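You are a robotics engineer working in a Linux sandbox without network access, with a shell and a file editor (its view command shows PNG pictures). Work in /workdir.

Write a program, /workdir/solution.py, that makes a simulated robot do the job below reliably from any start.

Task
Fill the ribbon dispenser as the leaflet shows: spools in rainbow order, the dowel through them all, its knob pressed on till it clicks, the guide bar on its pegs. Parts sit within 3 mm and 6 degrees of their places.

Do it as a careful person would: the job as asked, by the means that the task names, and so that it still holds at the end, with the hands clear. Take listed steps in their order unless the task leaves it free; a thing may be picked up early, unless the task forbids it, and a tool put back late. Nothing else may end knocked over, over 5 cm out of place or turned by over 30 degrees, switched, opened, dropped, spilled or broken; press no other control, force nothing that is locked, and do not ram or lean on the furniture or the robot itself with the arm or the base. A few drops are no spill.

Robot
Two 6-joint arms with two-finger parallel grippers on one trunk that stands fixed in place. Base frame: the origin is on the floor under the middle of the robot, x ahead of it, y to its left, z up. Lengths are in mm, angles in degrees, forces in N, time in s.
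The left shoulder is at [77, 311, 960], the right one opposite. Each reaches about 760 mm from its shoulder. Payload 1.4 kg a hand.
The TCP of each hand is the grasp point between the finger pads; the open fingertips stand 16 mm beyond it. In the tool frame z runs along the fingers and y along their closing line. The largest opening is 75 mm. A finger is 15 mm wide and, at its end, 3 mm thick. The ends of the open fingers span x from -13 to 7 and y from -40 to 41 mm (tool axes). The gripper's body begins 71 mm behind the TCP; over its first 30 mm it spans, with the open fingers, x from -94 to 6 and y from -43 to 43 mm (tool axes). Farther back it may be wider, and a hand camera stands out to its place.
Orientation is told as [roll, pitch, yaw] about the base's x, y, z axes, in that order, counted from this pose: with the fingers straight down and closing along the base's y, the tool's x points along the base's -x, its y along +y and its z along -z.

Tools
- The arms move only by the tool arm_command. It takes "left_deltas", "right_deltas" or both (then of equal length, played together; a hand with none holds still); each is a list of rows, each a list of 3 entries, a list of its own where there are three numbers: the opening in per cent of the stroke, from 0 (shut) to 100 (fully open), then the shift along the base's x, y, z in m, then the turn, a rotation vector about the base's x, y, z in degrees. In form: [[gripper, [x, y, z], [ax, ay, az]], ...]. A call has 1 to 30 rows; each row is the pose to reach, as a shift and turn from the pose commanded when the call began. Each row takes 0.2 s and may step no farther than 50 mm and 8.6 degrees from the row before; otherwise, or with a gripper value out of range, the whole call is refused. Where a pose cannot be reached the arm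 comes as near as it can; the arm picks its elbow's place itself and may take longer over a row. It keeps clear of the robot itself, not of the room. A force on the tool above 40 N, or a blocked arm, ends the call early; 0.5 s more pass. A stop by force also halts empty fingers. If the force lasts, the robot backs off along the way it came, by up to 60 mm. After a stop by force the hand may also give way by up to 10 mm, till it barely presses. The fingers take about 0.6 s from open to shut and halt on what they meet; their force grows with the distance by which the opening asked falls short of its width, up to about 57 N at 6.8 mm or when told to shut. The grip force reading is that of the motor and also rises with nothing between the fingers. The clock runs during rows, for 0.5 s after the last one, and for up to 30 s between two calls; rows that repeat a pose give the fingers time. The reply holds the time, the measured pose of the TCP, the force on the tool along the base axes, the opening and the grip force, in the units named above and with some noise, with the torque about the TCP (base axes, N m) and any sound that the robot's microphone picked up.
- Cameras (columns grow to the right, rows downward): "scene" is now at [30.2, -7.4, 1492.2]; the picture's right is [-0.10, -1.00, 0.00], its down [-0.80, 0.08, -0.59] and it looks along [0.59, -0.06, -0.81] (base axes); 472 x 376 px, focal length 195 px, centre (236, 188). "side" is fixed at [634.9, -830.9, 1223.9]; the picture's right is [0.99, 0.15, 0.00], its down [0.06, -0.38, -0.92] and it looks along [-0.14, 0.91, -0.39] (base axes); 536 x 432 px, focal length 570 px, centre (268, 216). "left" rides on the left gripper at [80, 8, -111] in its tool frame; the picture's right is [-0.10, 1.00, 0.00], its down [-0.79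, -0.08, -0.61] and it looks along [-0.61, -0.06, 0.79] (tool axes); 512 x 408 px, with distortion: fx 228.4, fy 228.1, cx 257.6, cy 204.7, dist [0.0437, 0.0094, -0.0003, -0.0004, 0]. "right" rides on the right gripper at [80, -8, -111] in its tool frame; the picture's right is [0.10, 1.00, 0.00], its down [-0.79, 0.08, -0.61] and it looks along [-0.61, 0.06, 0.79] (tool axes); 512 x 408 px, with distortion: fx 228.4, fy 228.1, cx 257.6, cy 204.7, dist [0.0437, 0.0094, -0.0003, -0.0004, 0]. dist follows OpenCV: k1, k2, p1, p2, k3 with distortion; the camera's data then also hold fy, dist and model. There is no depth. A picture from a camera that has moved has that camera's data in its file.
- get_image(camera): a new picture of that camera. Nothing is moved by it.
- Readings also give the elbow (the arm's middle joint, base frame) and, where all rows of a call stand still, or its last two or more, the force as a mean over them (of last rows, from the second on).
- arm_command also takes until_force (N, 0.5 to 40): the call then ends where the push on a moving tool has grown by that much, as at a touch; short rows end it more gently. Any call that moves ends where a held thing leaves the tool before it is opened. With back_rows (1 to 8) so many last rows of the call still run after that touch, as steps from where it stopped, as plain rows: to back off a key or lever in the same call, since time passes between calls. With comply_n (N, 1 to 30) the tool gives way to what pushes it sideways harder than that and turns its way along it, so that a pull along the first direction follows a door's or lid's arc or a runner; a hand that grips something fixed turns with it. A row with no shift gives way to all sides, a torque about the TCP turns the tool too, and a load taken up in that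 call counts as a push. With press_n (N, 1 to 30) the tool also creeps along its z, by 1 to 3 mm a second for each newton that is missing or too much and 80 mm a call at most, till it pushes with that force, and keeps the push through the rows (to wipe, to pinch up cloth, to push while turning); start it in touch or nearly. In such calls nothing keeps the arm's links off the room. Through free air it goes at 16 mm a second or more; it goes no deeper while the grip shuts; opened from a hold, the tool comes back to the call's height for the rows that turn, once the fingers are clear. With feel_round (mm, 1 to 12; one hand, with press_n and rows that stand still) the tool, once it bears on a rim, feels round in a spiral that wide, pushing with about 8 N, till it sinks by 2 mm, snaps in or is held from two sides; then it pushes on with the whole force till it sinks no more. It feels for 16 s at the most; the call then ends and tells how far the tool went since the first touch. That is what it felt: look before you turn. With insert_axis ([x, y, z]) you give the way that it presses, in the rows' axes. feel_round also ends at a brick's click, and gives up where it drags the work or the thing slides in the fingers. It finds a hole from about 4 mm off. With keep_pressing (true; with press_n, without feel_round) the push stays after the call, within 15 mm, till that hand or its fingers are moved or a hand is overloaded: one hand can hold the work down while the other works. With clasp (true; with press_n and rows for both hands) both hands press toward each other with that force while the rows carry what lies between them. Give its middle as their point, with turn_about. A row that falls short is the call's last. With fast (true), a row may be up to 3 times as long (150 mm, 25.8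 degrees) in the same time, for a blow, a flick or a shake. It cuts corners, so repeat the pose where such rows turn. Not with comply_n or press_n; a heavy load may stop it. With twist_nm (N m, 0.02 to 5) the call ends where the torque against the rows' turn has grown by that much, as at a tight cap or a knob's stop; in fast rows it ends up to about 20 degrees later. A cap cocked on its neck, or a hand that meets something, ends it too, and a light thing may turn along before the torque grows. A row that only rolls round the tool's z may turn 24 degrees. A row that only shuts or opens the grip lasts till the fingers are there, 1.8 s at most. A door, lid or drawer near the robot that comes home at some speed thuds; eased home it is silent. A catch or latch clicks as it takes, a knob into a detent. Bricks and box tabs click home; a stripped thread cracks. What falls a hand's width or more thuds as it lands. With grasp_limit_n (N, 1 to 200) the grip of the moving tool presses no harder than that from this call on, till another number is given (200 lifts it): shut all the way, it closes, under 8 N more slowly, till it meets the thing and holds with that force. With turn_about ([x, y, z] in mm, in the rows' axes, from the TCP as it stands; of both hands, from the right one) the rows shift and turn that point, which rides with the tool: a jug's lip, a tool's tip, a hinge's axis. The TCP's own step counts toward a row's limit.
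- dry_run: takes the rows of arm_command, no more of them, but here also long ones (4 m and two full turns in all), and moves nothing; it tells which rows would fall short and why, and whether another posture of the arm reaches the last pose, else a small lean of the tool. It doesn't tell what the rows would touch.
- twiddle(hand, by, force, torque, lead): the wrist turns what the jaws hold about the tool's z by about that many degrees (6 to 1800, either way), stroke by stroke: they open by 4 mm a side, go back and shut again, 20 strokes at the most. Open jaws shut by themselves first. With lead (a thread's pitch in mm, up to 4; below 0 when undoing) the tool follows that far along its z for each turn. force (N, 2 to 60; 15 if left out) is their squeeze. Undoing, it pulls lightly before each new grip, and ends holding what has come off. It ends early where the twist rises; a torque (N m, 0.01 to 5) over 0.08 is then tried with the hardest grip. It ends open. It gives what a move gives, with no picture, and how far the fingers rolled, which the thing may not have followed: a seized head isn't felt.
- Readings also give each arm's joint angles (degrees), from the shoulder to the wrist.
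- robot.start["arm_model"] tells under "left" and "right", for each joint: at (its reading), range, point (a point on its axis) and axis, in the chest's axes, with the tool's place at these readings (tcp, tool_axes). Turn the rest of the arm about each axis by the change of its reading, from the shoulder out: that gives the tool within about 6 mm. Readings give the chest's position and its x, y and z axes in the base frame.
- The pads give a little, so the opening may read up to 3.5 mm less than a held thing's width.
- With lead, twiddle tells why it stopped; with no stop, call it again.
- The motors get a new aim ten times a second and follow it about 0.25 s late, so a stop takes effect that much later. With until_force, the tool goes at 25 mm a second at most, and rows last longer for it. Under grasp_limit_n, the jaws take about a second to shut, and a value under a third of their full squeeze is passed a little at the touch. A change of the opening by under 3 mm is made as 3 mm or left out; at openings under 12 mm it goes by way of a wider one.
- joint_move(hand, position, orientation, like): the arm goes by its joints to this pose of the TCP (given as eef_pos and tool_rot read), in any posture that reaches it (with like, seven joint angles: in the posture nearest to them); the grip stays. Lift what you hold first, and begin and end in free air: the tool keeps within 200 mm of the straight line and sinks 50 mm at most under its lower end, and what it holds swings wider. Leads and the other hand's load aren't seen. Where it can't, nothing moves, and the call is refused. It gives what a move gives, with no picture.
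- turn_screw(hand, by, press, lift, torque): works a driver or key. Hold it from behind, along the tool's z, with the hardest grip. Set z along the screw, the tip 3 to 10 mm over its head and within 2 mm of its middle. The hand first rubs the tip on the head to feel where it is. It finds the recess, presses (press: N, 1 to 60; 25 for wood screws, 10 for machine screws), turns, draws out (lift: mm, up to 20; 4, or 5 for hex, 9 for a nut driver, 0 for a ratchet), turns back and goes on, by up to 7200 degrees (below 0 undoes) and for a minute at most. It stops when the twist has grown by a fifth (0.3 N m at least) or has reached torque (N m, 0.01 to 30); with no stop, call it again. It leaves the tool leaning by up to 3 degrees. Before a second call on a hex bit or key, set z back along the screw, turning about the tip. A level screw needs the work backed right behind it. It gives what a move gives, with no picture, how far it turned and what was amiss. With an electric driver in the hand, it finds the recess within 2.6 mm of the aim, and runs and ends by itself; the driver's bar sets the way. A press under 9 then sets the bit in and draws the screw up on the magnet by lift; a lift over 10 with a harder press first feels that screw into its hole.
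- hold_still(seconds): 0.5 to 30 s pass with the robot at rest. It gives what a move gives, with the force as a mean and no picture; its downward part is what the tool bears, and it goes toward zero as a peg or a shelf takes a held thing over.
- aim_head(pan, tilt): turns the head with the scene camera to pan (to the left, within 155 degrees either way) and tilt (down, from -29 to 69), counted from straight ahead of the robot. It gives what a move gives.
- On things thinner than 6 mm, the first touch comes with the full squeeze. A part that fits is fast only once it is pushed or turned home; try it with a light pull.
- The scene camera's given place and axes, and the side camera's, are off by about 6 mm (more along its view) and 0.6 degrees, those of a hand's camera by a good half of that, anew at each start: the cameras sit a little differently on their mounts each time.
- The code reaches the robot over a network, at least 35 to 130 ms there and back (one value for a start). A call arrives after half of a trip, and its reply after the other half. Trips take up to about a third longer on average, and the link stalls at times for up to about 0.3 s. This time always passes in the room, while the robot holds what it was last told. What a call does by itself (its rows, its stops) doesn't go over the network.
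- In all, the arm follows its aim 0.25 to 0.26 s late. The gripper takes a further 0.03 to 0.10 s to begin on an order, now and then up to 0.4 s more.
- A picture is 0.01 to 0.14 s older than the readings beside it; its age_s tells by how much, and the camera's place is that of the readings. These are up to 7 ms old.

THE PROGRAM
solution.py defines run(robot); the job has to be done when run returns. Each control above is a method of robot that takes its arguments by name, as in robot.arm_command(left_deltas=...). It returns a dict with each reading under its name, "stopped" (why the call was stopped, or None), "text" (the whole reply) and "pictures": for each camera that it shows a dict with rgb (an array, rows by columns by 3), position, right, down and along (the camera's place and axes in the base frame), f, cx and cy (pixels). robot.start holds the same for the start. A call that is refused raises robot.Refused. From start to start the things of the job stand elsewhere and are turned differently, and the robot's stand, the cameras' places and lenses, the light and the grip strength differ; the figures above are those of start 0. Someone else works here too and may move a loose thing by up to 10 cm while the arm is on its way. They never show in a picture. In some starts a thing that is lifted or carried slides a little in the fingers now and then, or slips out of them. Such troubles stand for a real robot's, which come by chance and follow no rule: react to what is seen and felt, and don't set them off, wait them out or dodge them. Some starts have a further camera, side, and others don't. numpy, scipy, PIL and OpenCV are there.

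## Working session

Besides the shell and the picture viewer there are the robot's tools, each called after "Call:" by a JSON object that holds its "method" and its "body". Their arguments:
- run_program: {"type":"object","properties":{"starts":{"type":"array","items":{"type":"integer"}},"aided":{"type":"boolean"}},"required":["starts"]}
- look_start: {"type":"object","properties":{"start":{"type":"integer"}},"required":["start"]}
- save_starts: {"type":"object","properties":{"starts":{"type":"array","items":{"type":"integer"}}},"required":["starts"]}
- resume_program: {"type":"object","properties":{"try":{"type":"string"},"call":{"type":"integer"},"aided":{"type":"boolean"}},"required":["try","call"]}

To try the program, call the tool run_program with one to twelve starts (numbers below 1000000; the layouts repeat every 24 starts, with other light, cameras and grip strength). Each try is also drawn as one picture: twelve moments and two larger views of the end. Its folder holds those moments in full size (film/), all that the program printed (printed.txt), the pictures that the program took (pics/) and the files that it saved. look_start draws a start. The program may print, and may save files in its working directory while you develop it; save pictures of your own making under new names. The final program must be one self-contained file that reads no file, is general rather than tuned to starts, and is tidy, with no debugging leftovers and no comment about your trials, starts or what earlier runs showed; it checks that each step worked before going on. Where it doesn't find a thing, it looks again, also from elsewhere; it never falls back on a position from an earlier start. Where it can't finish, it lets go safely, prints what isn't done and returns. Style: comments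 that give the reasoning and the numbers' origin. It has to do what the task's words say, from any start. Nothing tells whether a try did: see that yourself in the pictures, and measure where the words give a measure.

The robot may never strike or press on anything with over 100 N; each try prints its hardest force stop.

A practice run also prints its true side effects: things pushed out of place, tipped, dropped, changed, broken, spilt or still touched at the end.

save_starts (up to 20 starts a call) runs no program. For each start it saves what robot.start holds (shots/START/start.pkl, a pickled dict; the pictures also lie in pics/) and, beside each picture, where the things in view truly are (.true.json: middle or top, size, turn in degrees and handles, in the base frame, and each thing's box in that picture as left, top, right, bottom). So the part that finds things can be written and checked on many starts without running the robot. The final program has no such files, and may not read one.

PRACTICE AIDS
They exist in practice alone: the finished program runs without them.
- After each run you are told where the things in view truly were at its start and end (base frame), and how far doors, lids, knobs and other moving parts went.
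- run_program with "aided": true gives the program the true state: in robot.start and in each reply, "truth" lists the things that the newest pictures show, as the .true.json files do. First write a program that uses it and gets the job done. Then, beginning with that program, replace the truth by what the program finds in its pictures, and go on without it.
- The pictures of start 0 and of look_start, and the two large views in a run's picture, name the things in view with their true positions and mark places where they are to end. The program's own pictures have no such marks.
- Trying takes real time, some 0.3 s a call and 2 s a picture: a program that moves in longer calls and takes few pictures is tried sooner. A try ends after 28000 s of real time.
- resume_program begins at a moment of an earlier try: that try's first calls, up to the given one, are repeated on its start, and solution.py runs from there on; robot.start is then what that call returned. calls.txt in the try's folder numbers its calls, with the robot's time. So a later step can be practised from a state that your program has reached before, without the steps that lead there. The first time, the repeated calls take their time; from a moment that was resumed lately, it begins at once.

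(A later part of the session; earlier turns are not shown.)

```bash
cd /workdir && cat s/c_picture.py; sed -n 1,230p s/d_world.py
```

```text
# ------------------------------------------------------------------------------------- pictures

GRIPPER_TINT = np.array([1.06, 1, 0.935])  # the colours are balanced so that the gripper's black has this tint


def chroma(rgb):
    total = rgb.sum(-1) + 12
    red, green, blue = np.moveaxis(rgb, -1, 0)
    return np.stack([(red - blue) / total, (2 * green - red - blue) / total], -1)


def unlike(seen, expected, room=0):
    """Below 1 where a chroma may be the expected one. Shade and gloss pale a colour, but hardly turn its hue."""
    colour, off = expected - CHROMA[PAINT['black']], seen - expected
    paler = (off * unit(colour)).sum(-1) ** 2
    hue = (off ** 2).sum(-1) - paler
    return paler / (0.042 + 0.33 * norm(colour) + room) ** 2 + hue / (0.042 + 0.09 * norm(colour) + room) ** 2


def sample(image, uv):
    """The image between its pixels. The points are folded into rows, as remap takes no long ones."""
    flat = np.asarray(uv, np.float32).reshape(-1, 2)
    rows = np.vstack([flat, np.zeros((256 - len(flat) % 256, 2), np.float32)]).reshape(-1, 256, 2)
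    values = cv2.remap(image, rows, None, cv2.INTER_LINEAR, borderMode=cv2.BORDER_REPLICATE)
    return values.reshape(-1, *image.shape[2:])[:len(flat)].reshape(*uv.shape[:-1], *image.shape[2:])


def steepest(profiles):
    """Where in each row of colours, sampled every half pixel, the change is, counted from its middle."""
    way = unit(profiles[:, -3:].mean(1) - profiles[:, :3].mean(1))
    weight = np.maximum((np.diff(profiles, axis=1) * way[:, None]).sum(-1), 0) ** 2 * [0.3, 0.7, 1, 1, 1, 1, 0.7, 0.3]
    return (weight * (np.arange(8) - 3.5) / 2).sum(1) / (weight.sum(1) + 1e-9)


class Picture:
    """A hand camera's picture. Points and rays are in the camera's frame."""

    def __init__(self, hand, data):
        self.hand, self.rgb = hand, data['rgb'].astype(np.float32)
        self.size = np.array(self.rgb.shape[1::-1])
        # The given centre counts from the first pixel's corner, OpenCV from its middle.
        self.matrix = np.array([[data['f'], 0, data['cx'] - 0.5], [0, data.get('fy', data['f']), data['cy'] - 0.5], [0, 0, 1]])
        self.dist = np.array(data.get('dist', np.zeros(5)), float)
        self.chroma = self.light = self.blind = None

    def project(self, points):
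        x, y = np.moveaxis(np.clip(points[..., :2] / np.maximum(points[..., 2:], 1), -3, 3), -1, 0)
        k1, k2, p1, p2, k3 = self.dist
        r2 = x * x + y * y
        grow = 1 + r2 * (k1 + r2 * (k2 + r2 * k3))
        bent = np.stack([x * grow + 2 * p1 * x * y + p2 * (r2 + 2 * x * x), y * grow + p1 * (r2 + 2 * y * y) + 2 * p2 * x * y], -1)
        return bent * np.diag(self.matrix)[:2] + self.matrix[:2, 2]

    def rays(self, uv):
        xy = cv2.undistortPoints(np.array(uv, float).reshape(-1, 1, 2), self.matrix, self.dist).reshape(-1, 2)
        return unit(np.c_[xy, np.ones(len(xy))])

    def grid(self, pitch, low=(0, 0), high=(np.inf, np.inf)):
        spans = [np.arange(a, b, pitch) for a, b in zip(np.maximum(low, 0), np.minimum(high, self.size))]
        return np.stack(np.meshgrid(*spans), -1)

    def balance(self, gains, black, inner, outer):
        """Sets the colours, and the brightness in units of the gripper's. Blind are the picture's frame, the
        gripper's model (inner), and whatever is black near it (outer), each with its blurred edge."""
        self.rgb *= gains
        soft = cv2.GaussianBlur(self.rgb, (0, 0), 0.7)
        self.chroma, self.light = chroma(soft), soft.mean(-1) / np.float32(black)
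        black = outer & (self.light < 1.6) & (norm(self.chroma - CHROMA[PAINT['black']]) < 0.05)
        blind = inner | cv2.morphologyEx(black.astype(np.uint8), cv2.MORPH_OPEN, np.ones((5, 5)))
        blind[:2] = blind[-2:] = blind[:, :2] = blind[:, -2:] = 1
        self.blind = cv2.dilate(blind, np.ones((5, 5))).astype(np.float32)

    def sees(self, points):
        return (sample(self.blind, self.project(points)) == 0) & (points[..., 2] > 40)

    def across(self, points, directions):
        """The pixels of edge points, and the unit vectors across the edges there."""
        uv = self.project(points)
        along = unit(self.project(points + 0.1 * directions) - uv)
        return uv, np.c_[along[:, 1], -along[:, 0]]

    def profiles(self, uv, normal, reach):
        steps = np.arange(-reach - 2, reach + 2.01, 0.5)
        line, along = uv[:, None] + steps[:, None] * normal[:, None], normal[:, None, ::-1] * [1, -1]
        return steps[4:-4], np.mean([sample(self.rgb, line + aside * along) for aside in (-0.8, 0, 0.8)], 0)

    def best_edges(self, offsets, profiles, score, reach):
        """The best score in each row, with a liking for the near ones; and whether it is an edge at all."""
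        best = (np.minimum(score, 1 + 0.1 * score) * np.exp(-0.5 * (offsets / (reach + 0.5)) ** 2)).argmax(1)
        rows = np.arange(len(best))
        found = (score[rows, best] > 0.25) & (best > 0) & (best < len(offsets) - 1)
        return offsets[best] + steepest(profiles[rows[:, None], best[:, None] + np.arange(9)]), found

    def paint_edges(self, uv, normal, before, after, reach):
        """How far along each normal the one paint gives way to the other.

        The search goes by chroma, so that shadows' edges don't count; only holes are told by darkness."""
        offsets, rgb = self.profiles(uv, normal, reach)
        seen = np.concatenate([chroma(rgb), 0.12 * np.log(rgb.mean(-1, keepdims=True) + 10)], -1)
        change = np.c_[CHROMA[after] - CHROMA[before], 0.07 * (1.0 * (before == PAINT['hole']) - (after == PAINT['hole']))]
        size = norm(change)[:, None]
        score = ((seen[:, 6:-2] - seen[:, 2:-6]) * change[:, None]).sum(-1) / size ** 2
        for paint, near, far in ((before, seen[:, 1:-7], seen[:, :-8]), (after, seen[:, 7:-1], seen[:, 8:])):
            score *= np.exp(-0.35 * unlike((near + far)[..., :2] / 2, CHROMA[paint, None], 0.15 * size))
        return self.best_edges(offsets, rgb, score, reach)

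    def finger_edges(self, uv, normal, reach):
        """How far along each normal the black of a finger ends."""
        offsets, rgb = self.profiles(uv, normal, reach)
        light = np.log(rgb.mean(-1) + 8)
        even = np.abs(light[:, 1:-7] - light[:, :1]) < 0.3
        return self.best_edges(offsets, rgb, 1.5 * (light[:, 6:-2] - light[:, 2:-6]) * even, reach)

    def misfit(self, uv, expected, room):
        """0 where a pixel has the expected chroma, up to 1 where it has not, and a half where it can't tell."""
        seen, hidden = np.split(sample(np.dstack([self.chroma, self.blind]), uv), [2], -1)
        return np.where(hidden[..., 0] > 0, 0.5, np.minimum(unlike(seen, expected, room), 1))

    def blobs(self, paint):
        """The middle pixel and the area of each patch of a paint."""
        mask = (unlike(self.chroma, CHROMA[PAINT[paint]]) < (0.7 if paint == 'white' else 1.2)) & (self.blind == 0)
        mask &= self.light > (1.7 if paint == 'white' else 0.5)
        mask = cv2.morphologyEx(mask.astype(np.uint8), cv2.MORPH_OPEN, np.ones((2, 2)))
        mask = cv2.morphologyEx(mask, cv2.MORPH_CLOSE, np.ones((7, 7)))
        _, _, stats, middles = cv2.connectedComponentsWithStats(mask)
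        return middles[1:], stats[1:, cv2.CC_STAT_AREA]


# ---------------------------------------------------------------------------------------- world

# The ways in which a part can lie: a turn from its own frame, its middle's height over the table,
# how unsure that height and its tilt are, and the headings worth trying.
LIES = {'cradle': [((0, 0, 0), 0, 0.05, 0.02, range(0, 360, 30))],
        'spool': [((0, 0, 0), 34, 0.7, 0.7, range(0, 180, 30)), ((0, 0, 0), 29, 4, 3, range(0, 180, 30)), ((0, 90, 0), 11.1, 2, 3, [0])],
        'bar': [((0, 0, 0), 10, 0.2, 0.2, range(0, 180, 20)), ((90, 0, 0), 8, 0.5, 0.5, range(0, 360, 20))],
        'dowel': [((0, 0, 0), 19, 1.5, 0.5, range(0, 360, 15)), ((0, -2, 0), 11, 1.5, 1, range(0, 360, 15))],
        'knob': [((0, 90, 0), 10, 0.3, 0.5, [0]), ((0, -90, 0), 10, 0.3, 0.5, [0]), ((0, 0, 0), 11, 0.5, 1, range(0, 360, 45))]}
# The paint that gives a part away, and the least and most of it (mm2) that one view shows.
MARKS = {'cradle': ('white', 1200, 22000), 'bar': ('pink', 600, 7000), 'dowel': ('teal', 120, 900), 'knob': ('teal', 120, 900),
         **{colour: (colour, 250, 3500) for colour in RAINBOW}}
# An arm's errors, with the spread expected of each. The task gives 2 to 6 degrees for the whole arm
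# and some 3 mm for a camera, more along its view. Sag is in degrees per N m; the slack of a joint
# follows its last direction ('slack') or its load ('hang'); 'drift' is what is left at one posture.
ARM_ERRORS = {'offset': [2.5] * 6, 'foot': [5, 5, 5, 0.7, 0.7, 0.01], 'sag': [0.01, 0.08, 0.3, 0.6, 1, 1],
              'slack': [0.15, 0.05, 0.08, 0.08, 0.1, 0.1], 'hang': [0.01, 0.01, 0.05, 0.15, 0.15, 0.15],
              'mount': [2, 2, 5, 0.5, 0.5, 0.5], 'drift': [0.08] * 6}


def kind(name):
    return 'spool' if name in RAINBOW else name


def spread(mm, degrees):
    return np.diag(np.r_[np.broadcast_to(mm, 3), np.broadcast_to(degrees, 3)] ** 2.0)


def along(T, covariance):
    """A pose's covariance, from the base's axes to its own."""
    axes = np.kron(np.eye(2), T[:3, :3])
    return axes.T @ covariance @ axes


class Sighting:
    """A part's pose in a camera's frame, the information that the picture holds on it (in the part's
    own axes), the share of its edges that were found, and how many were looked for."""

    def __init__(self, place, information, pull, share, count):
        self.place, self.information, self.pull, self.share, self.count = place, information, pull, share, count


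class World:
    """A Kalman filter over both arms' errors and the poses of all parts."""

    def __init__(self, tools):
        blocks = [(hand, error) for hand in SIDE for error in ARM_ERRORS] + list(SHAPES)
        self.at = {block: slice(6 * i, 6 * i + 6) for i, block in enumerate(blocks)}
        self.x = np.zeros(6 * len(blocks))
        self.P = np.diag(np.r_[np.ravel(list(ARM_ERRORS.values()) * 2), np.zeros(6 * len(SHAPES))] ** 2)
        self.q = {hand: joints_at(hand, tools[hand]) for hand in SIDE}
        self.way = {hand: np.zeros(6) for hand in SIDE}  # which way each joint last went, -1 to 1
        self.opening = {hand: STROKE for hand in SIDE}
        self.casts = {hand: [] for hand in SIDE}
        self.parts = {}  # name: (what it rides on: 'table', 'cradle' or a hand, its pose there before corrections)
        self.beds = {}  # name: the pose of its holder or rest, once the part has left it
        self.bedded = set()
        self.misses = dict.fromkeys(SHAPES, 0)  # pictures in a row that should have shown the part and did not
        self.random = np.random.default_rng(0)

    # Where things are.

    def joint_errors(self, hand, q, way, x):
        offset, sag, slack, hang, drift = (x[..., self.at[hand, name]] for name in ('offset', 'sag', 'slack', 'hang', 'drift'))
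        loads = joint_loads(hand, q)
        return offset + sag * loads + slack * way + hang * np.tanh(loads / 0.05) + drift

    def foot(self, hand, x):
        return shift(FOOT[hand]) @ twist(x[..., self.at[hand, 'foot']]) @ shift(-FOOT[hand])

    def tool(self, hand, x=None, q=None):
        """Where the tool truly is, now or at the readings q."""
        x, q = self.x if x is None else x, self.q[hand] if q is None else q
        return self.foot(hand, x) @ tool_at(hand, q + self.joint_errors(hand, q, self.way[hand], x))

    def readings_for(self, hand, T, way=0):
        """The joint readings at which the tool truly has the pose T."""
        q = true = joints_at(hand, inv(self.foot(hand, self.x)) @ T)
        for _ in range(2):
            q = true - self.joint_errors(hand, q, way, self.x)
        return q

    def lens(self, hand, x=None):
        """The camera's pose in the tool's frame."""
        return LENS[hand] @ twist((self.x if x is None else x)[..., self.at[hand, 'mount']])

    def camera(self, hand, x=None):
        return self.tool(hand, x) @ self.lens(hand, x)

    def pose(self, name, x=None):
        if name == 'table':
            return np.eye(4)
        if name in SIDE:
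            return self.tool(name, x)
        carrier, place = self.parts[name]
        return self.pose(carrier, x) @ place @ twist((self.x if x is None else x)[..., self.at[name]])

    def between(self, one, two):
        return inv(self.pose(one)) @ self.pose(two)

    def carrier(self, name):
        return self.parts[name][0] if name in self.parts else None

    def load(self, hand):
        return next((name for name in self.parts if self.carrier(name) == hand), None)

    def gripper(self, hand):
        return gripper_shape(round(self.opening[hand]))

    def scene(self):
        scene = {name: (SHAPES[name], self.pose(name)) for name in self.parts if self.knows(name)}
        scene.update({name + ' bed': (BEDS[name], T) for name, T in self.beds.items()})
        scene.update({name + ' bed': (BEDS[name], self.pose(name)) for name in self.bedded})
        scene.update({hand: (self.gripper(hand), self.tool(hand)) for hand in SIDE}, platform=(PLATFORM, np.eye(4)))
        return scene

    # What happens to them.

    def put(self, name, carrier, T, covariance):
        """From now on the part rides on the carrier, and starts from the pose T (base frame)."""
        if name in self.bedded and carrier != 'table':
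            self.beds[name] = self.pose(name)
        self.bedded.discard(name)
        at = self.at[name]
        self.x[at], self.P[at], self.P[:, at] = 0, 0, 0
        self.parts[name], self.misses[name] = (carrier, inv(self.pose(carrier)) @ T), 0
        self.add_doubt(name, covariance)

    def add_doubt(self, name, covariance):
        # A round part's turn about its own axis can't be seen and doesn't matter.
        free = np.array([1, 1, 1, name in ('cradle', 'bar'), 1, 1], float)
        self.P[self.at[name], self.at[name]] += covariance * np.outer(free, free)

    def nudge(self, name, mm, degrees):
        """The part may have moved by so much; on the table or between two pads it can only slide and spin."""
        if self.carrier(name) == 'table':
            self.add_doubt(name, along(self.pose(name), spread([mm, mm, 0], [0, 0, degrees])))
        elif self.carrier(name) in SIDE:
            self.add_doubt(name, along(self.parts[name][1], spread([mm, mm / 20, mm], [degrees / 20, degrees, degrees / 20])))
        else:
            self.add_doubt(name, spread(mm, degrees))

    def knows(self, name):
        return name in self.parts and self.misses[name] < 2

    def lose(self, name):
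        """The part is not where it was thought to be. That place is kept as a hint for the search."""
        if name != 'cradle':
            self.put(name, 'table', self.pose(name), spread(30, 30))
        self.misses[name] = 2

    def arm_moved(self, hand, q, way):
        """What was learnt of the drift fades as the joints go on: half of it in some 10 degrees."""
        at, kept = self.at[hand, 'drift'], np.exp(-norm(q - self.q[hand]) / 30 - np.abs(way - self.way[hand]) / 8)
        self.x[at] *= kept
        self.P[at] *= kept[:, None]
        self.P[:, at] *= kept
        self.P[at, at] += np.diag((1 - kept ** 2) * np.square(ARM_ERRORS['drift']))
        self.q[hand], self.way[hand] = q, way

    # Learning from a picture.

    def linearise(self, place):
        """A pose that is given as a function of the state, and how the state moves it along its own axes."""
        places = place(self.x + np.vstack([np.zeros_like(self.x), 1e-4 * np.eye(len(self.x))]))
        return places[0], twist_of(inv(places[0]) @ places[1:]).T / 1e-4

    def doubt(self, place):
        """The covariance of the position of such a pose."""
        J = self.linearise(place)[1][:3]
        return J @ self.P @ J.T

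    def in_camera(self, hand, name):
        return self.linearise(lambda x: inv(self.camera(hand, x)) @ self.pose(name, x))

    def learn(self, hand, name, sighting):
        """The iterated Kalman update. Returns the new state and covariance, and the surprise (chi square)."""
        before, place = self.x, sighting.place
        # However many edges agree, the model and the lens are only good to this much.
        far, size = norm(place[:3, 3]), np.ptp(SHAPES[name].corners, axis=0).max() if name in SHAPES else 75
        floor, ray = spread(0.1 + 0.0005 * far, (5 + 0.03 * far) / size), np.r_[unit(inv(place)[:3, 3]), 0, 0, 0]
        capped = np.linalg.inv(np.eye(6) + sighting.information @ (floor + np.outer(ray, ray) * (0.2 * far / size) ** 2))
        information, pull = capped @ sighting.information, capped @ sighting.pull
        for _ in range(4):
            now, J = self.in_camera(hand, name)
            off = twist_of(inv(place) @ now) + J @ (before - self.x)
            gain = np.linalg.inv(np.eye(6) + information @ J @ self.P @ J.T)
            force = pull + information @ off
            change = self.P @ J.T @ gain @ force
            settled, self.x = np.abs(before - change - self.x).max() < 0.05, before - change
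            if settled:
                break
        surprise = force @ np.linalg.solve(information + 1e-3 * np.eye(6), gain @ force)
        covariance = self.P - self.P @ J.T @ gain @ information @ J @ self.P
        after, self.x = self.x, before
        return after, (covariance + covariance.T) / 2, surprise

    def fit(self, picture, place, prior, points, targets, normals, width, biases):
        """Moves a pose, within its prior (mean, covariance), till its edge points lie on their targets.
        Each column of `biases` is an error that the edges may share, in pixels."""
        mean, stiffness = prior[0], np.linalg.inv(prior[1] + 1e-6 * np.eye(6))
        for last in (False, False, False, True):
            offs = [((picture.project(apply(place, points + d)) - targets) * normals).sum(1) for d in (0, *0.01 * np.eye(3))]
            slope = (np.transpose(offs[1:]) - offs[0][:, None]) / 0.01
            rows = np.c_[slope, np.radians(np.cross(points, slope))]
            weight = 1 / (1 + (offs[0] / width) ** 2) / 0.4 ** 2  # an edge is found to 0.4 pixels
            shared = biases.T * weight
            weighted = rows.T * weight - (shared @ rows).T @ np.linalg.solve(shared @ biases + np.eye(len(shared)), shared)
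            information, pull = weighted @ rows, weighted @ offs[0]
            if last:
                return place, information, pull, offs[0]
            place = place @ twist(-np.linalg.solve(information + stiffness, pull + stiffness @ twist_of(inv(mean) @ place)))

    def scene_as_if(self, hand, name, place):
        """The camera's pose and the scene, with the state bent as little as puts the part at that place."""
        before = self.x
        self.x = self.learn(hand, name, Sighting(place, 1e4 * np.eye(6), np.zeros(6), 0, 0))[0]
        camera, scene = self.camera(hand), self.scene()
        self.x = before
        scene[name] = (SHAPES[name], camera @ place)
        return camera, scene

    def probes(self, picture, name, camera, scene):
        """The part's edge points that the picture should show between two different paints: the points,
        their directions, the two paints, and for a silhouette the side on which the part ends."""
        place = inv(camera) @ scene[name][1]
        points, directions = SHAPES[name].outline(inv(place)[:3, 3])
        uv, normal = picture.across(apply(place, points), directions @ place[:3, :3].T)
        # Edges on the table are left out: the shadow there makes a part look larger.
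        keep = np.flatnonzero(picture.sees(apply(place, points)) & (apply(scene[name][1], points)[:, 2] > TABLE_Z + 2))
```

```bash
cd /workdir && sed -n 230,450p s/d_world.py; cat s/e_rig.py
```

```text
        keep = np.flatnonzero(picture.sees(apply(place, points)) & (apply(scene[name][1], points)[:, 2] > TABLE_Z + 2))
        keep = keep[np.unique(np.c_[uv[keep] // 2, np.abs(normal[keep, 0]) > 0.7], axis=0, return_index=True)[1]]
        points, directions, uv, normal = points[keep], directions[keep], uv[keep], normal[keep]
        if not len(keep):
            return points, directions, keep, keep, keep
        rays = picture.rays(np.vstack([uv + pixels * normal for pixels in (-1.6, -0.4, 0.4, 1.6)])) @ camera[:3, :3].T
        depth, paint, owner = (values.reshape(4, -1) for values in cast(camera[:3, 3], rays, scene))
        steps = norm(np.diff(CHROMA[paint], axis=0))
        keep = (steps[[0, 2]].max(0) < 0.35 * steps[1]) & (paint != PAINT['black']).all(0)
        keep &= (depth[1:3].min(0) > norm(apply(place, points)) - 4) & (owner[1:3] == name).any(0)
        outward = np.where((owner[1] != owner[2]), np.where(owner[1] == name, 1, -1), np.trunc(np.clip((depth[2] - depth[1]) / 4, -1, 1)))
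        return points[keep], directions[keep], paint[1, keep], paint[2, keep], outward[keep]

    def sight(self, picture, name, place, prior):
        """Fits the part's edges, starting from a place that is right to a few pixels."""
        for reach in (4, 2):
            points, directions, before, after, outward = self.probes(picture, name, *self.scene_as_if(picture.hand, name, place))
            if len(points) < 10:
                return Sighting(place, np.zeros((6, 6)), np.zeros(6), 0, len(points))
            # A strong colour bleeds into a weak one and a bright part into its ground, by some 0.2 pixels;
            # and the part may be 0.1 mm stouter or slimmer than its model.
            biases = np.c_[0.2 * np.sign(norm(CHROMA[before]) - norm(CHROMA[after])), 0.15 * outward,
                           0.1 * outward * picture.matrix[0, 0] / apply(place, points)[:, 2]]
            for reach in (reach, reach - 0.5):
                uv, normal = picture.across(apply(place, points), directions @ place[:3, :3].T)
                offset, found = picture.paint_edges(uv, normal, before, after, reach)
                place, information, pull, offs = self.fit(picture, place, prior, points[found], (uv + offset[:, None] * normal)[found],
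                                                          normal[found], reach / 3, biases[found])
        return Sighting(place, information, pull, (np.abs(offs) < 0.9).sum() / len(points), len(points))

    def match_colours(self, picture, name, place, covariance, scene, rounds=(400, 150, 150, 100)):
        """Draws places from a prior, ever nearer to those where the part's colours and the mat around it
        fit the picture. Returns the best place and its misfit."""
        camera = scene[name][1] @ inv(place)
        box = picture.project(apply(place, SHAPES[name].corners))
        pitch = max(1.0, np.sqrt(np.prod(np.minimum(np.ptp(box, axis=0), 300) + 12) / 2000))
        uv = picture.grid(pitch, box.min(0) - 6, box.max(0) + 6)
        if uv.size < 50:
            return place, 1
        rays = picture.rays(uv)
        depth, paint, owner = cast(camera[:3, 3], rays @ camera[:3, :3].T, {key: scene[key] for key in scene if key not in SIDE})
        own = np.isin(owner, [key for key in scene if name in (key, self.carrier(key))])
        near = cv2.dilate(own.reshape(uv.shape[:2]).astype(np.uint8), np.ones((2 * int(4 / pitch) + 3,) * 2)).ravel() > 0
        if own.sum() < 10:
            return place, 1
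        depth = np.where(own, depth, np.median(depth[own]))
        # The lens blurs neighbouring paints into each other, so there the colour is less certain.
        crisp = CHROMA[paint].reshape(*uv.shape[:2], 2)
        mixed, squares = (cv2.GaussianBlur(values, (0, 0), max(1.1 / pitch, 0.5)).reshape(-1, 2) for values in (crisp, crisp ** 2))
        room = 0.4 * np.sqrt(np.abs(squares - mixed ** 2).sum(1))
        groups = [own & (paint == p) for p in np.unique(paint[own])] + [near & ~own]
        picked = np.concatenate([self.random.choice(np.flatnonzero(group), int(np.clip(250 * group.sum() / near.sum(), 10, 70)))
                                 for group in groups if group.sum() > 3])
        points = apply(inv(place), rays[picked] * depth[picked, None])
        root, best, width = np.linalg.cholesky(covariance + 1e-6 * np.eye(6)), np.zeros((1, 6)), 1.2
        for count in rounds:
            draws = np.vstack([best, best[self.random.integers(len(best), size=count)] + width * self.random.normal(size=(count, 6))])
            misfit = picture.misfit(picture.project(apply(place @ twist(draws @ root.T), points)), mixed[picked], room[picked]).mean(1)
            order = np.argsort(misfit + 0.002 * norm(draws) ** 2)
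            best, width = draws[order[:6]], width / 2.7
        return place @ twist(root @ best[0]), misfit[order[0]]

    def expected(self, hand, name):
        """The part's place in the camera's frame and its covariance, with room for a nudge."""
        place, J = self.in_camera(hand, name)
        return place, J @ self.P @ J.T + spread(0.5, 60 / np.ptp(SHAPES[name].corners, axis=0).max())

    def accept(self, hand, name, sighting):
        x, P, surprise = self.learn(hand, name, sighting)
        if surprise > 25:
            self.nudge(name, 3, 3)
            x, P, surprise = self.learn(hand, name, sighting)
        self.x, self.P = x, P

    def follow(self, picture, name):
        """Looks for a part about where it should be."""
        place, covariance = prior = self.expected(picture.hand, name)
        corners = SHAPES[name].corners
        if picture.sees(apply(place, corners)).sum() < 3 or norm(place[:3, 3]) > 750:
            return Sighting(place, None, None, 0, 0)
        draws = twist(self.random.multivariate_normal(np.zeros(6), covariance, 20))
        if np.median(norm(picture.project(apply(place @ draws, corners)) - picture.project(apply(place, corners)))) > 2.5:
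            place = self.match_colours(picture, name, place, covariance, self.scene())[0]
        return self.sight(picture, name, place, prior)

    def fork(self):
        world = copy.copy(self)
        for field in ('x', 'P', 'q', 'opening', 'parts', 'beds', 'bedded', 'misses'):
            setattr(world, field, getattr(self, field).copy())
        return world

    def follow_further(self, picture, name, poor):
        """The part fits poorly where it should be. Has it been pushed, or has it slid in the fingers?"""
        world = self.fork()
        world.nudge(name, 6, 8)
        sighting = world.follow(picture, name)
        if sighting.count < 14 or sighting.share <= max(poor.share + 0.12, 0.5):
            return poor
        self.P = world.P
        return sighting

    def suppose(self, name, lie, T):
        """A copy of the world in which the part lies in that way, near T or anywhere else on the table."""
        world = self.fork()
        mm, degrees = LIES[kind(name)][lie][2:4]
        world.put(name, 'table', T, along(T, spread([150, 150, mm], [degrees, degrees, 30])))
        if lie == 0 and name in BEDS and name not in self.beds:
            world.bedded.add(name)
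        return world

    def guesses(self, picture, name, lies):
        """The part laid on each patch of its paint, in each way: misfit, lie, place and its covariance."""
        (paint, least, most), camera = MARKS[name], self.camera(picture.hand)
        own = [name, *([name + ' bed'] if name in self.bedded else [])]
        others = {key: value for key, value in self.scene().items() if key not in own and self.carrier(key) != name}
        for middle, area in zip(*picture.blobs(paint)):
            sight = picture.rays(middle)[0]
            ray = camera[:3, :3] @ sight
            far = (TABLE_Z + 20 - camera[2, 3]) / min(ray[2], -1e-3)
            if not (0 < far < 650 and ray[2] < -0.35 and least < area * (far / picture.matrix[0, 0]) ** 2 * sight[2] ** 3 < most):
                continue
            rays = picture.rays(middle + 3 * np.array([[0, 0], [1, 1], [1, -1], [-1, 1], [-1, -1]])) @ camera[:3, :3].T
            _, seen, owner = cast(camera[:3, 3], rays, others)
            if ((seen == PAINT[paint]) & (owner != 'knob')).sum() > 2 or area < 20:
                continue
            for lie in lies:
                rotation, height, _, _, headings = LIES[kind(name)][lie]
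                where = camera[:3, 3] + ray * (TABLE_Z + max(height, 10) - camera[2, 3]) / ray[2]
                T = turn(rotation, [*where[:2], TABLE_Z + height])
                world = self.suppose(name, lie, T)
                near = {key: value for key, value in others.items() if norm(value[1][:3, 3] - where) < 90 and key != 'knob'}
                group = {key: (shape, inv(T) @ place) for key, (shape, place) in world.scene().items() if key not in others}
                # What the patch tells: the part is about on its ray, and has about the heading tried.
                spin = np.outer(Z, Z) / (0.6 * (headings[-1] - headings[len(headings) - 2]) + 0.1) ** 2
                told = np.block([[(np.eye(3) - np.outer(ray, ray)) / {'cradle': 25, 'bar': 20, 'spool': 9}.get(kind(name), 3) ** 2, 0 * spin], [0 * spin, spin]])
                doubt = np.linalg.inv(np.linalg.inv(along(inv(T), world.expected(picture.hand, name)[1])) + told)
                for heading in headings:
                    T = pose(turn(heading * Z)[:3, :3] @ turn(rotation)[:3, :3], T[:3, 3])
                    scene = {key: (shape, T @ place) for key, (shape, place) in group.items()}
                    place, misfit = self.match_colours(picture, name, inv(camera) @ T, along(T, doubt), {**near, **scene}, (80, 40))
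                    yield misfit + 0.03 * lie, lie, T, place, along(T, doubt)

    def discover(self, picture, name, lies):
        """Looks for a part anywhere on the table."""
        best, score = None, 0.6
        for misfit, lie, T, place, doubt in sorted(self.guesses(picture, name, lies), key=lambda guess: guess[0])[:3]:
            if misfit > 0.6:
                break
            world = self.suppose(name, lie, T)
            for share in (0.5, 0.1):
                scene = world.scene_as_if(picture.hand, name, place)[1]
                place, misfit = self.match_colours(picture, name, place, share * doubt, scene, (150, 100, 80))
            sighting = world.sight(picture, name, place, world.expected(picture.hand, name))
            if misfit < 0.33 and sighting.count >= {'knob': 14, 'spool': 25}.get(kind(name), 50) and sighting.share > 0.6 and sighting.share + 0.4 - misfit > score:
                best, score = (world, sighting), sighting.share + 0.4 - misfit
        if best:
            vars(self).update(vars(best[0]))
            self.accept(picture.hand, name, best[1])
            # From afar the dowel's head passes for the knob.
            if name == 'dowel' and self.knows('knob') and norm(self.between('dowel', 'knob')[:3, 3]) < 20:
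                self.lose('knob')
        return bool(best)

    def fit_fingers(self, picture):
        """The outline of the open fingers tells how the camera sits on the hand."""
        a, b = FINGER_OUTLINE[:-1], FINGER_OUTLINE[1:]
        points = np.vstack([a + (b - a) * t for t in (0.2, 0.5, 0.8)]) + self.opening[picture.hand] / 2 * Y
        points, directions = np.vstack([points, points * [1, -1, 1]]), np.tile(unit(b - a), (3, 1))
        directions = np.vstack([directions, directions * [-1, 1, -1]])
        place, J = self.in_camera(picture.hand, picture.hand)
        prior = place, J @ self.P @ J.T + spread(0.3, 0.2)
        for reach in (10, 6, 3, 2):
            uv, normal = picture.across(apply(place, points), directions @ place[:3, :3].T)
            offset, found = picture.finger_edges(uv, normal, reach)
            place, information, pull, offs = self.fit(picture, place, prior, points[found], (uv + offset[:, None] * normal)[found],
                                                      normal[found], reach / 3, np.zeros((found.sum(), 1)))
        if (np.abs(offs) < 0.9).sum() > 0.75 * len(points):
            # The outline's own errors are the same in every picture, so each counts for little.
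            self.x, self.P, _ = self.learn(picture.hand, picture.hand, Sighting(place, information / 4, pull / 4, 1, len(offs)))
            return True
        return False

    def develop(self, picture):
        """Marks what the gripper hides, and takes the camera's colour cast from its black."""
        hand, uv = picture.hand, picture.grid(3)
        lens = self.lens(hand)
        seen = cast(lens[:3, 3] + 2000 * Z, picture.rays(uv) @ lens[:3, :3].T, {hand: (self.gripper(hand), shift(2000 * Z))})[2]
        gripper = (seen == hand).reshape(uv.shape[:2]).astype(np.uint8)
        inner, outer = (change(gripper, np.ones((size, size))).repeat(3, 0).repeat(3, 1)[:picture.size[1], :picture.size[0]] > 0
                        for change, size in ((cv2.erode, 3), (cv2.dilate, 9)))
        black = np.median(picture.rgb[inner], 0) + 0.5
        self.casts[hand].append(black / black.mean())
        picture.balance(GRIPPER_TINT / np.mean(self.casts[hand], 0), black.mean(), inner, outer)

    def study(self, picture, wanted=()):
        """Learns all that a picture shows, and returns the names of the parts that it was sure of.
        Those that are wanted are also looked for in the ways in which a fallen part may lie."""
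        hand, seen = picture.hand, set()
        if not self.load(hand) and self.opening[hand] > 30:
            self.fit_fingers(picture)
        self.develop(picture)
        for name in filter(self.knows, SHAPES):
            self.nudge(name, 0.05, 0.03)
            sighting = self.follow(picture, name)
            if sighting.count >= 14 and sighting.share < 0.7 and (name in wanted or self.carrier(name) in SIDE):
                sighting = self.follow_further(picture, name, sighting)
            if sighting.count >= 14 and sighting.share > 0.5:
                self.accept(hand, name, sighting)
                self.misses[name] = 0
                seen.add(name)
            elif sighting.count >= 25 and sighting.share < 0.35 and self.carrier(name) == 'table':
                self.misses[name] += 1
        for name in SHAPES:
            if name not in seen and (name in wanted or self.misses[name] or name not in self.parts):
                if self.discover(picture, name, range(len(LIES[kind(name)]) if name in wanted else 1)):
                    seen.add(name)
        return seen


# ------------------------------------------------------------------------------------------ rig

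# Each kind of part's weight (N), from how far it pulls the arm down, and its centre of mass.
WEIGHTS = {'spool': (0.25, (0, 0, 0)), 'dowel': (0.15, (-60, 0, 0)), 'knob': (0.07, (0, 0, 0)), 'bar': (0.3, (0, 0, 0))}


class Rig:
    """The robot's calls. Paths are given as joint readings; every reply goes into the world."""

    def __init__(self, robot):
        self.robot, self.reply = robot, robot.start
        self.aim = {hand: self.reading(hand) for hand in SIDE}  # the commanded pose, which no reply tells
        self.grip = {hand: STROKE for hand in SIDE}
        self.world = World(self.aim)
        self.pictures = {hand: Picture(hand, robot.start['pictures'][hand]) for hand in SIDE}

    def reading(self, hand):
        rotation = Rotation.from_euler('xyz', self.reply[hand + '_tool_rot'], degrees=True).as_matrix()
        return pose(rotation, self.reply[hand + '_eef_pos']) @ FINGERS_DOWN

    def force(self, hand):
        return np.array(self.reply.get(hand + '_mean force', self.reply[hand + '_wrist_force']))

    def effort(self, hand, q, point, force):
        """How far the joints' commands have to lie beyond q for a force at a point of the tool's frame."""
        true = q + self.world.joint_errors(hand, q, 0, self.world.x)
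        return torques(hand, links(hand, true), apply(tool_at(hand, true), point), force) / STIFFNESS

    def bearing(self, hand, q):
        """The commands that hold the joints at q against the weight of the load."""
        name = self.world.load(hand)
        if not name:
            return q
        weight, centre = WEIGHTS[kind(name)]
        return q + self.effort(hand, q, apply(self.world.between(hand, name), centre), weight * Z)

    def ways(self, hand, path):
        """Which way each joint goes at each row; a turn back by less than a quarter degree counts in part."""
        steps = np.diff(path, axis=0, prepend=[self.world.q[hand]]) / 0.12
        return np.array(list(itertools.accumulate(steps, lambda way, step: np.clip(way + step, -1, 1), initial=self.world.way[hand]))[1:])

    def command(self, aims, ways, **options):
        """One call. For each hand that takes part: a stack of poses, and the way its joints go last."""
        count, rows = max(map(len, aims.values())), {}
        for hand, poses in aims.items():
            poses = poses[np.minimum(np.arange(count), len(poses) - 1)]
            shifts, spins = (poses - self.aim[hand])[:, :3, 3] / 1000, turn_of(poses @ inv(self.aim[hand]))
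            rows[hand + '_deltas'] = [[100 * self.grip[hand] / STROKE, a.tolist(), b.tolist()] for a, b in zip(shifts, spins)]
        try:
            self.reply = self.robot.arm_command(**rows, **options)
        except self.robot.Refused as refusal:
            raise Failed(f'a move was refused: {refusal}') from None
        for hand in SIDE:
            self.world.arm_moved(hand, joints_at(hand, self.reading(hand)), ways.get(hand, self.world.way[hand]))
            self.world.opening[hand] = self.reply[hand + '_opening']
        for hand, poses in aims.items():
            self.aim[hand] = poses[-1]
            if self.reply['stopped']:
                self.aim[hand] = tool_at(hand, self.world.q[hand] + LAG * self.world.way[hand])
        return self.reply['stopped']

    def follow(self, hand, path, **options):
        """Leads a hand along a path. Returns why it was stopped, if it was."""
        while len(path):
            # A call has 30 rows at most, and beyond a quarter turn their rotation vectors spread apart.
            within = np.cumprod(norm(turn_of(inv(self.aim[hand]) @ tool_at(hand, path[:29]))) < 90).sum()
            part, path = np.split(path, [max(within, 1)])
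            ways = self.ways(hand, part)
            commands = tool_at(hand, self.bearing(hand, part) + LAG * ways)
            stopped = self.command({hand: commands[[*range(len(part)), -1]]}, {hand: ways[-1]}, **options)
            if stopped:
                return stopped
        return None

    def shake(self, hand, q):
        """A shiver that dies away leaves each joint in the middle of its friction's dead band."""
        swings = np.outer([1, -0.9, 0.8, -0.7, 0.6, -0.5, 0.45, -0.4, 0.35, -0.3, 0.2, -0.1, 0, 0], [0.6, 0.8, -1.2, 1, 0.8, 0.8])
        return self.command({hand: tool_at(hand, self.bearing(hand, q) + swings[2:])}, {hand: np.zeros(6)})

    def relax(self, hand):
        """Takes the command back to where the arm is, so that it presses no more."""
        start = joints_at(hand, self.aim[hand])
        path = paced(hand, np.linspace(start, self.bearing(hand, self.world.q[hand]), 20), 25, 4)
        self.command({hand: tool_at(hand, path)}, {hand: np.zeros(6)})

    def set_grip(self, hand, opening, **options):
        self.grip[hand] = min(opening, STROKE)
        self.command({hand: self.aim[hand][None]}, {}, **options)
        return self.world.opening[hand]

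    def picture(self, hand):
        self.pictures[hand] = Picture(hand, self.robot.get_image(camera=hand)['pictures'][hand])
        return self.pictures[hand]
```

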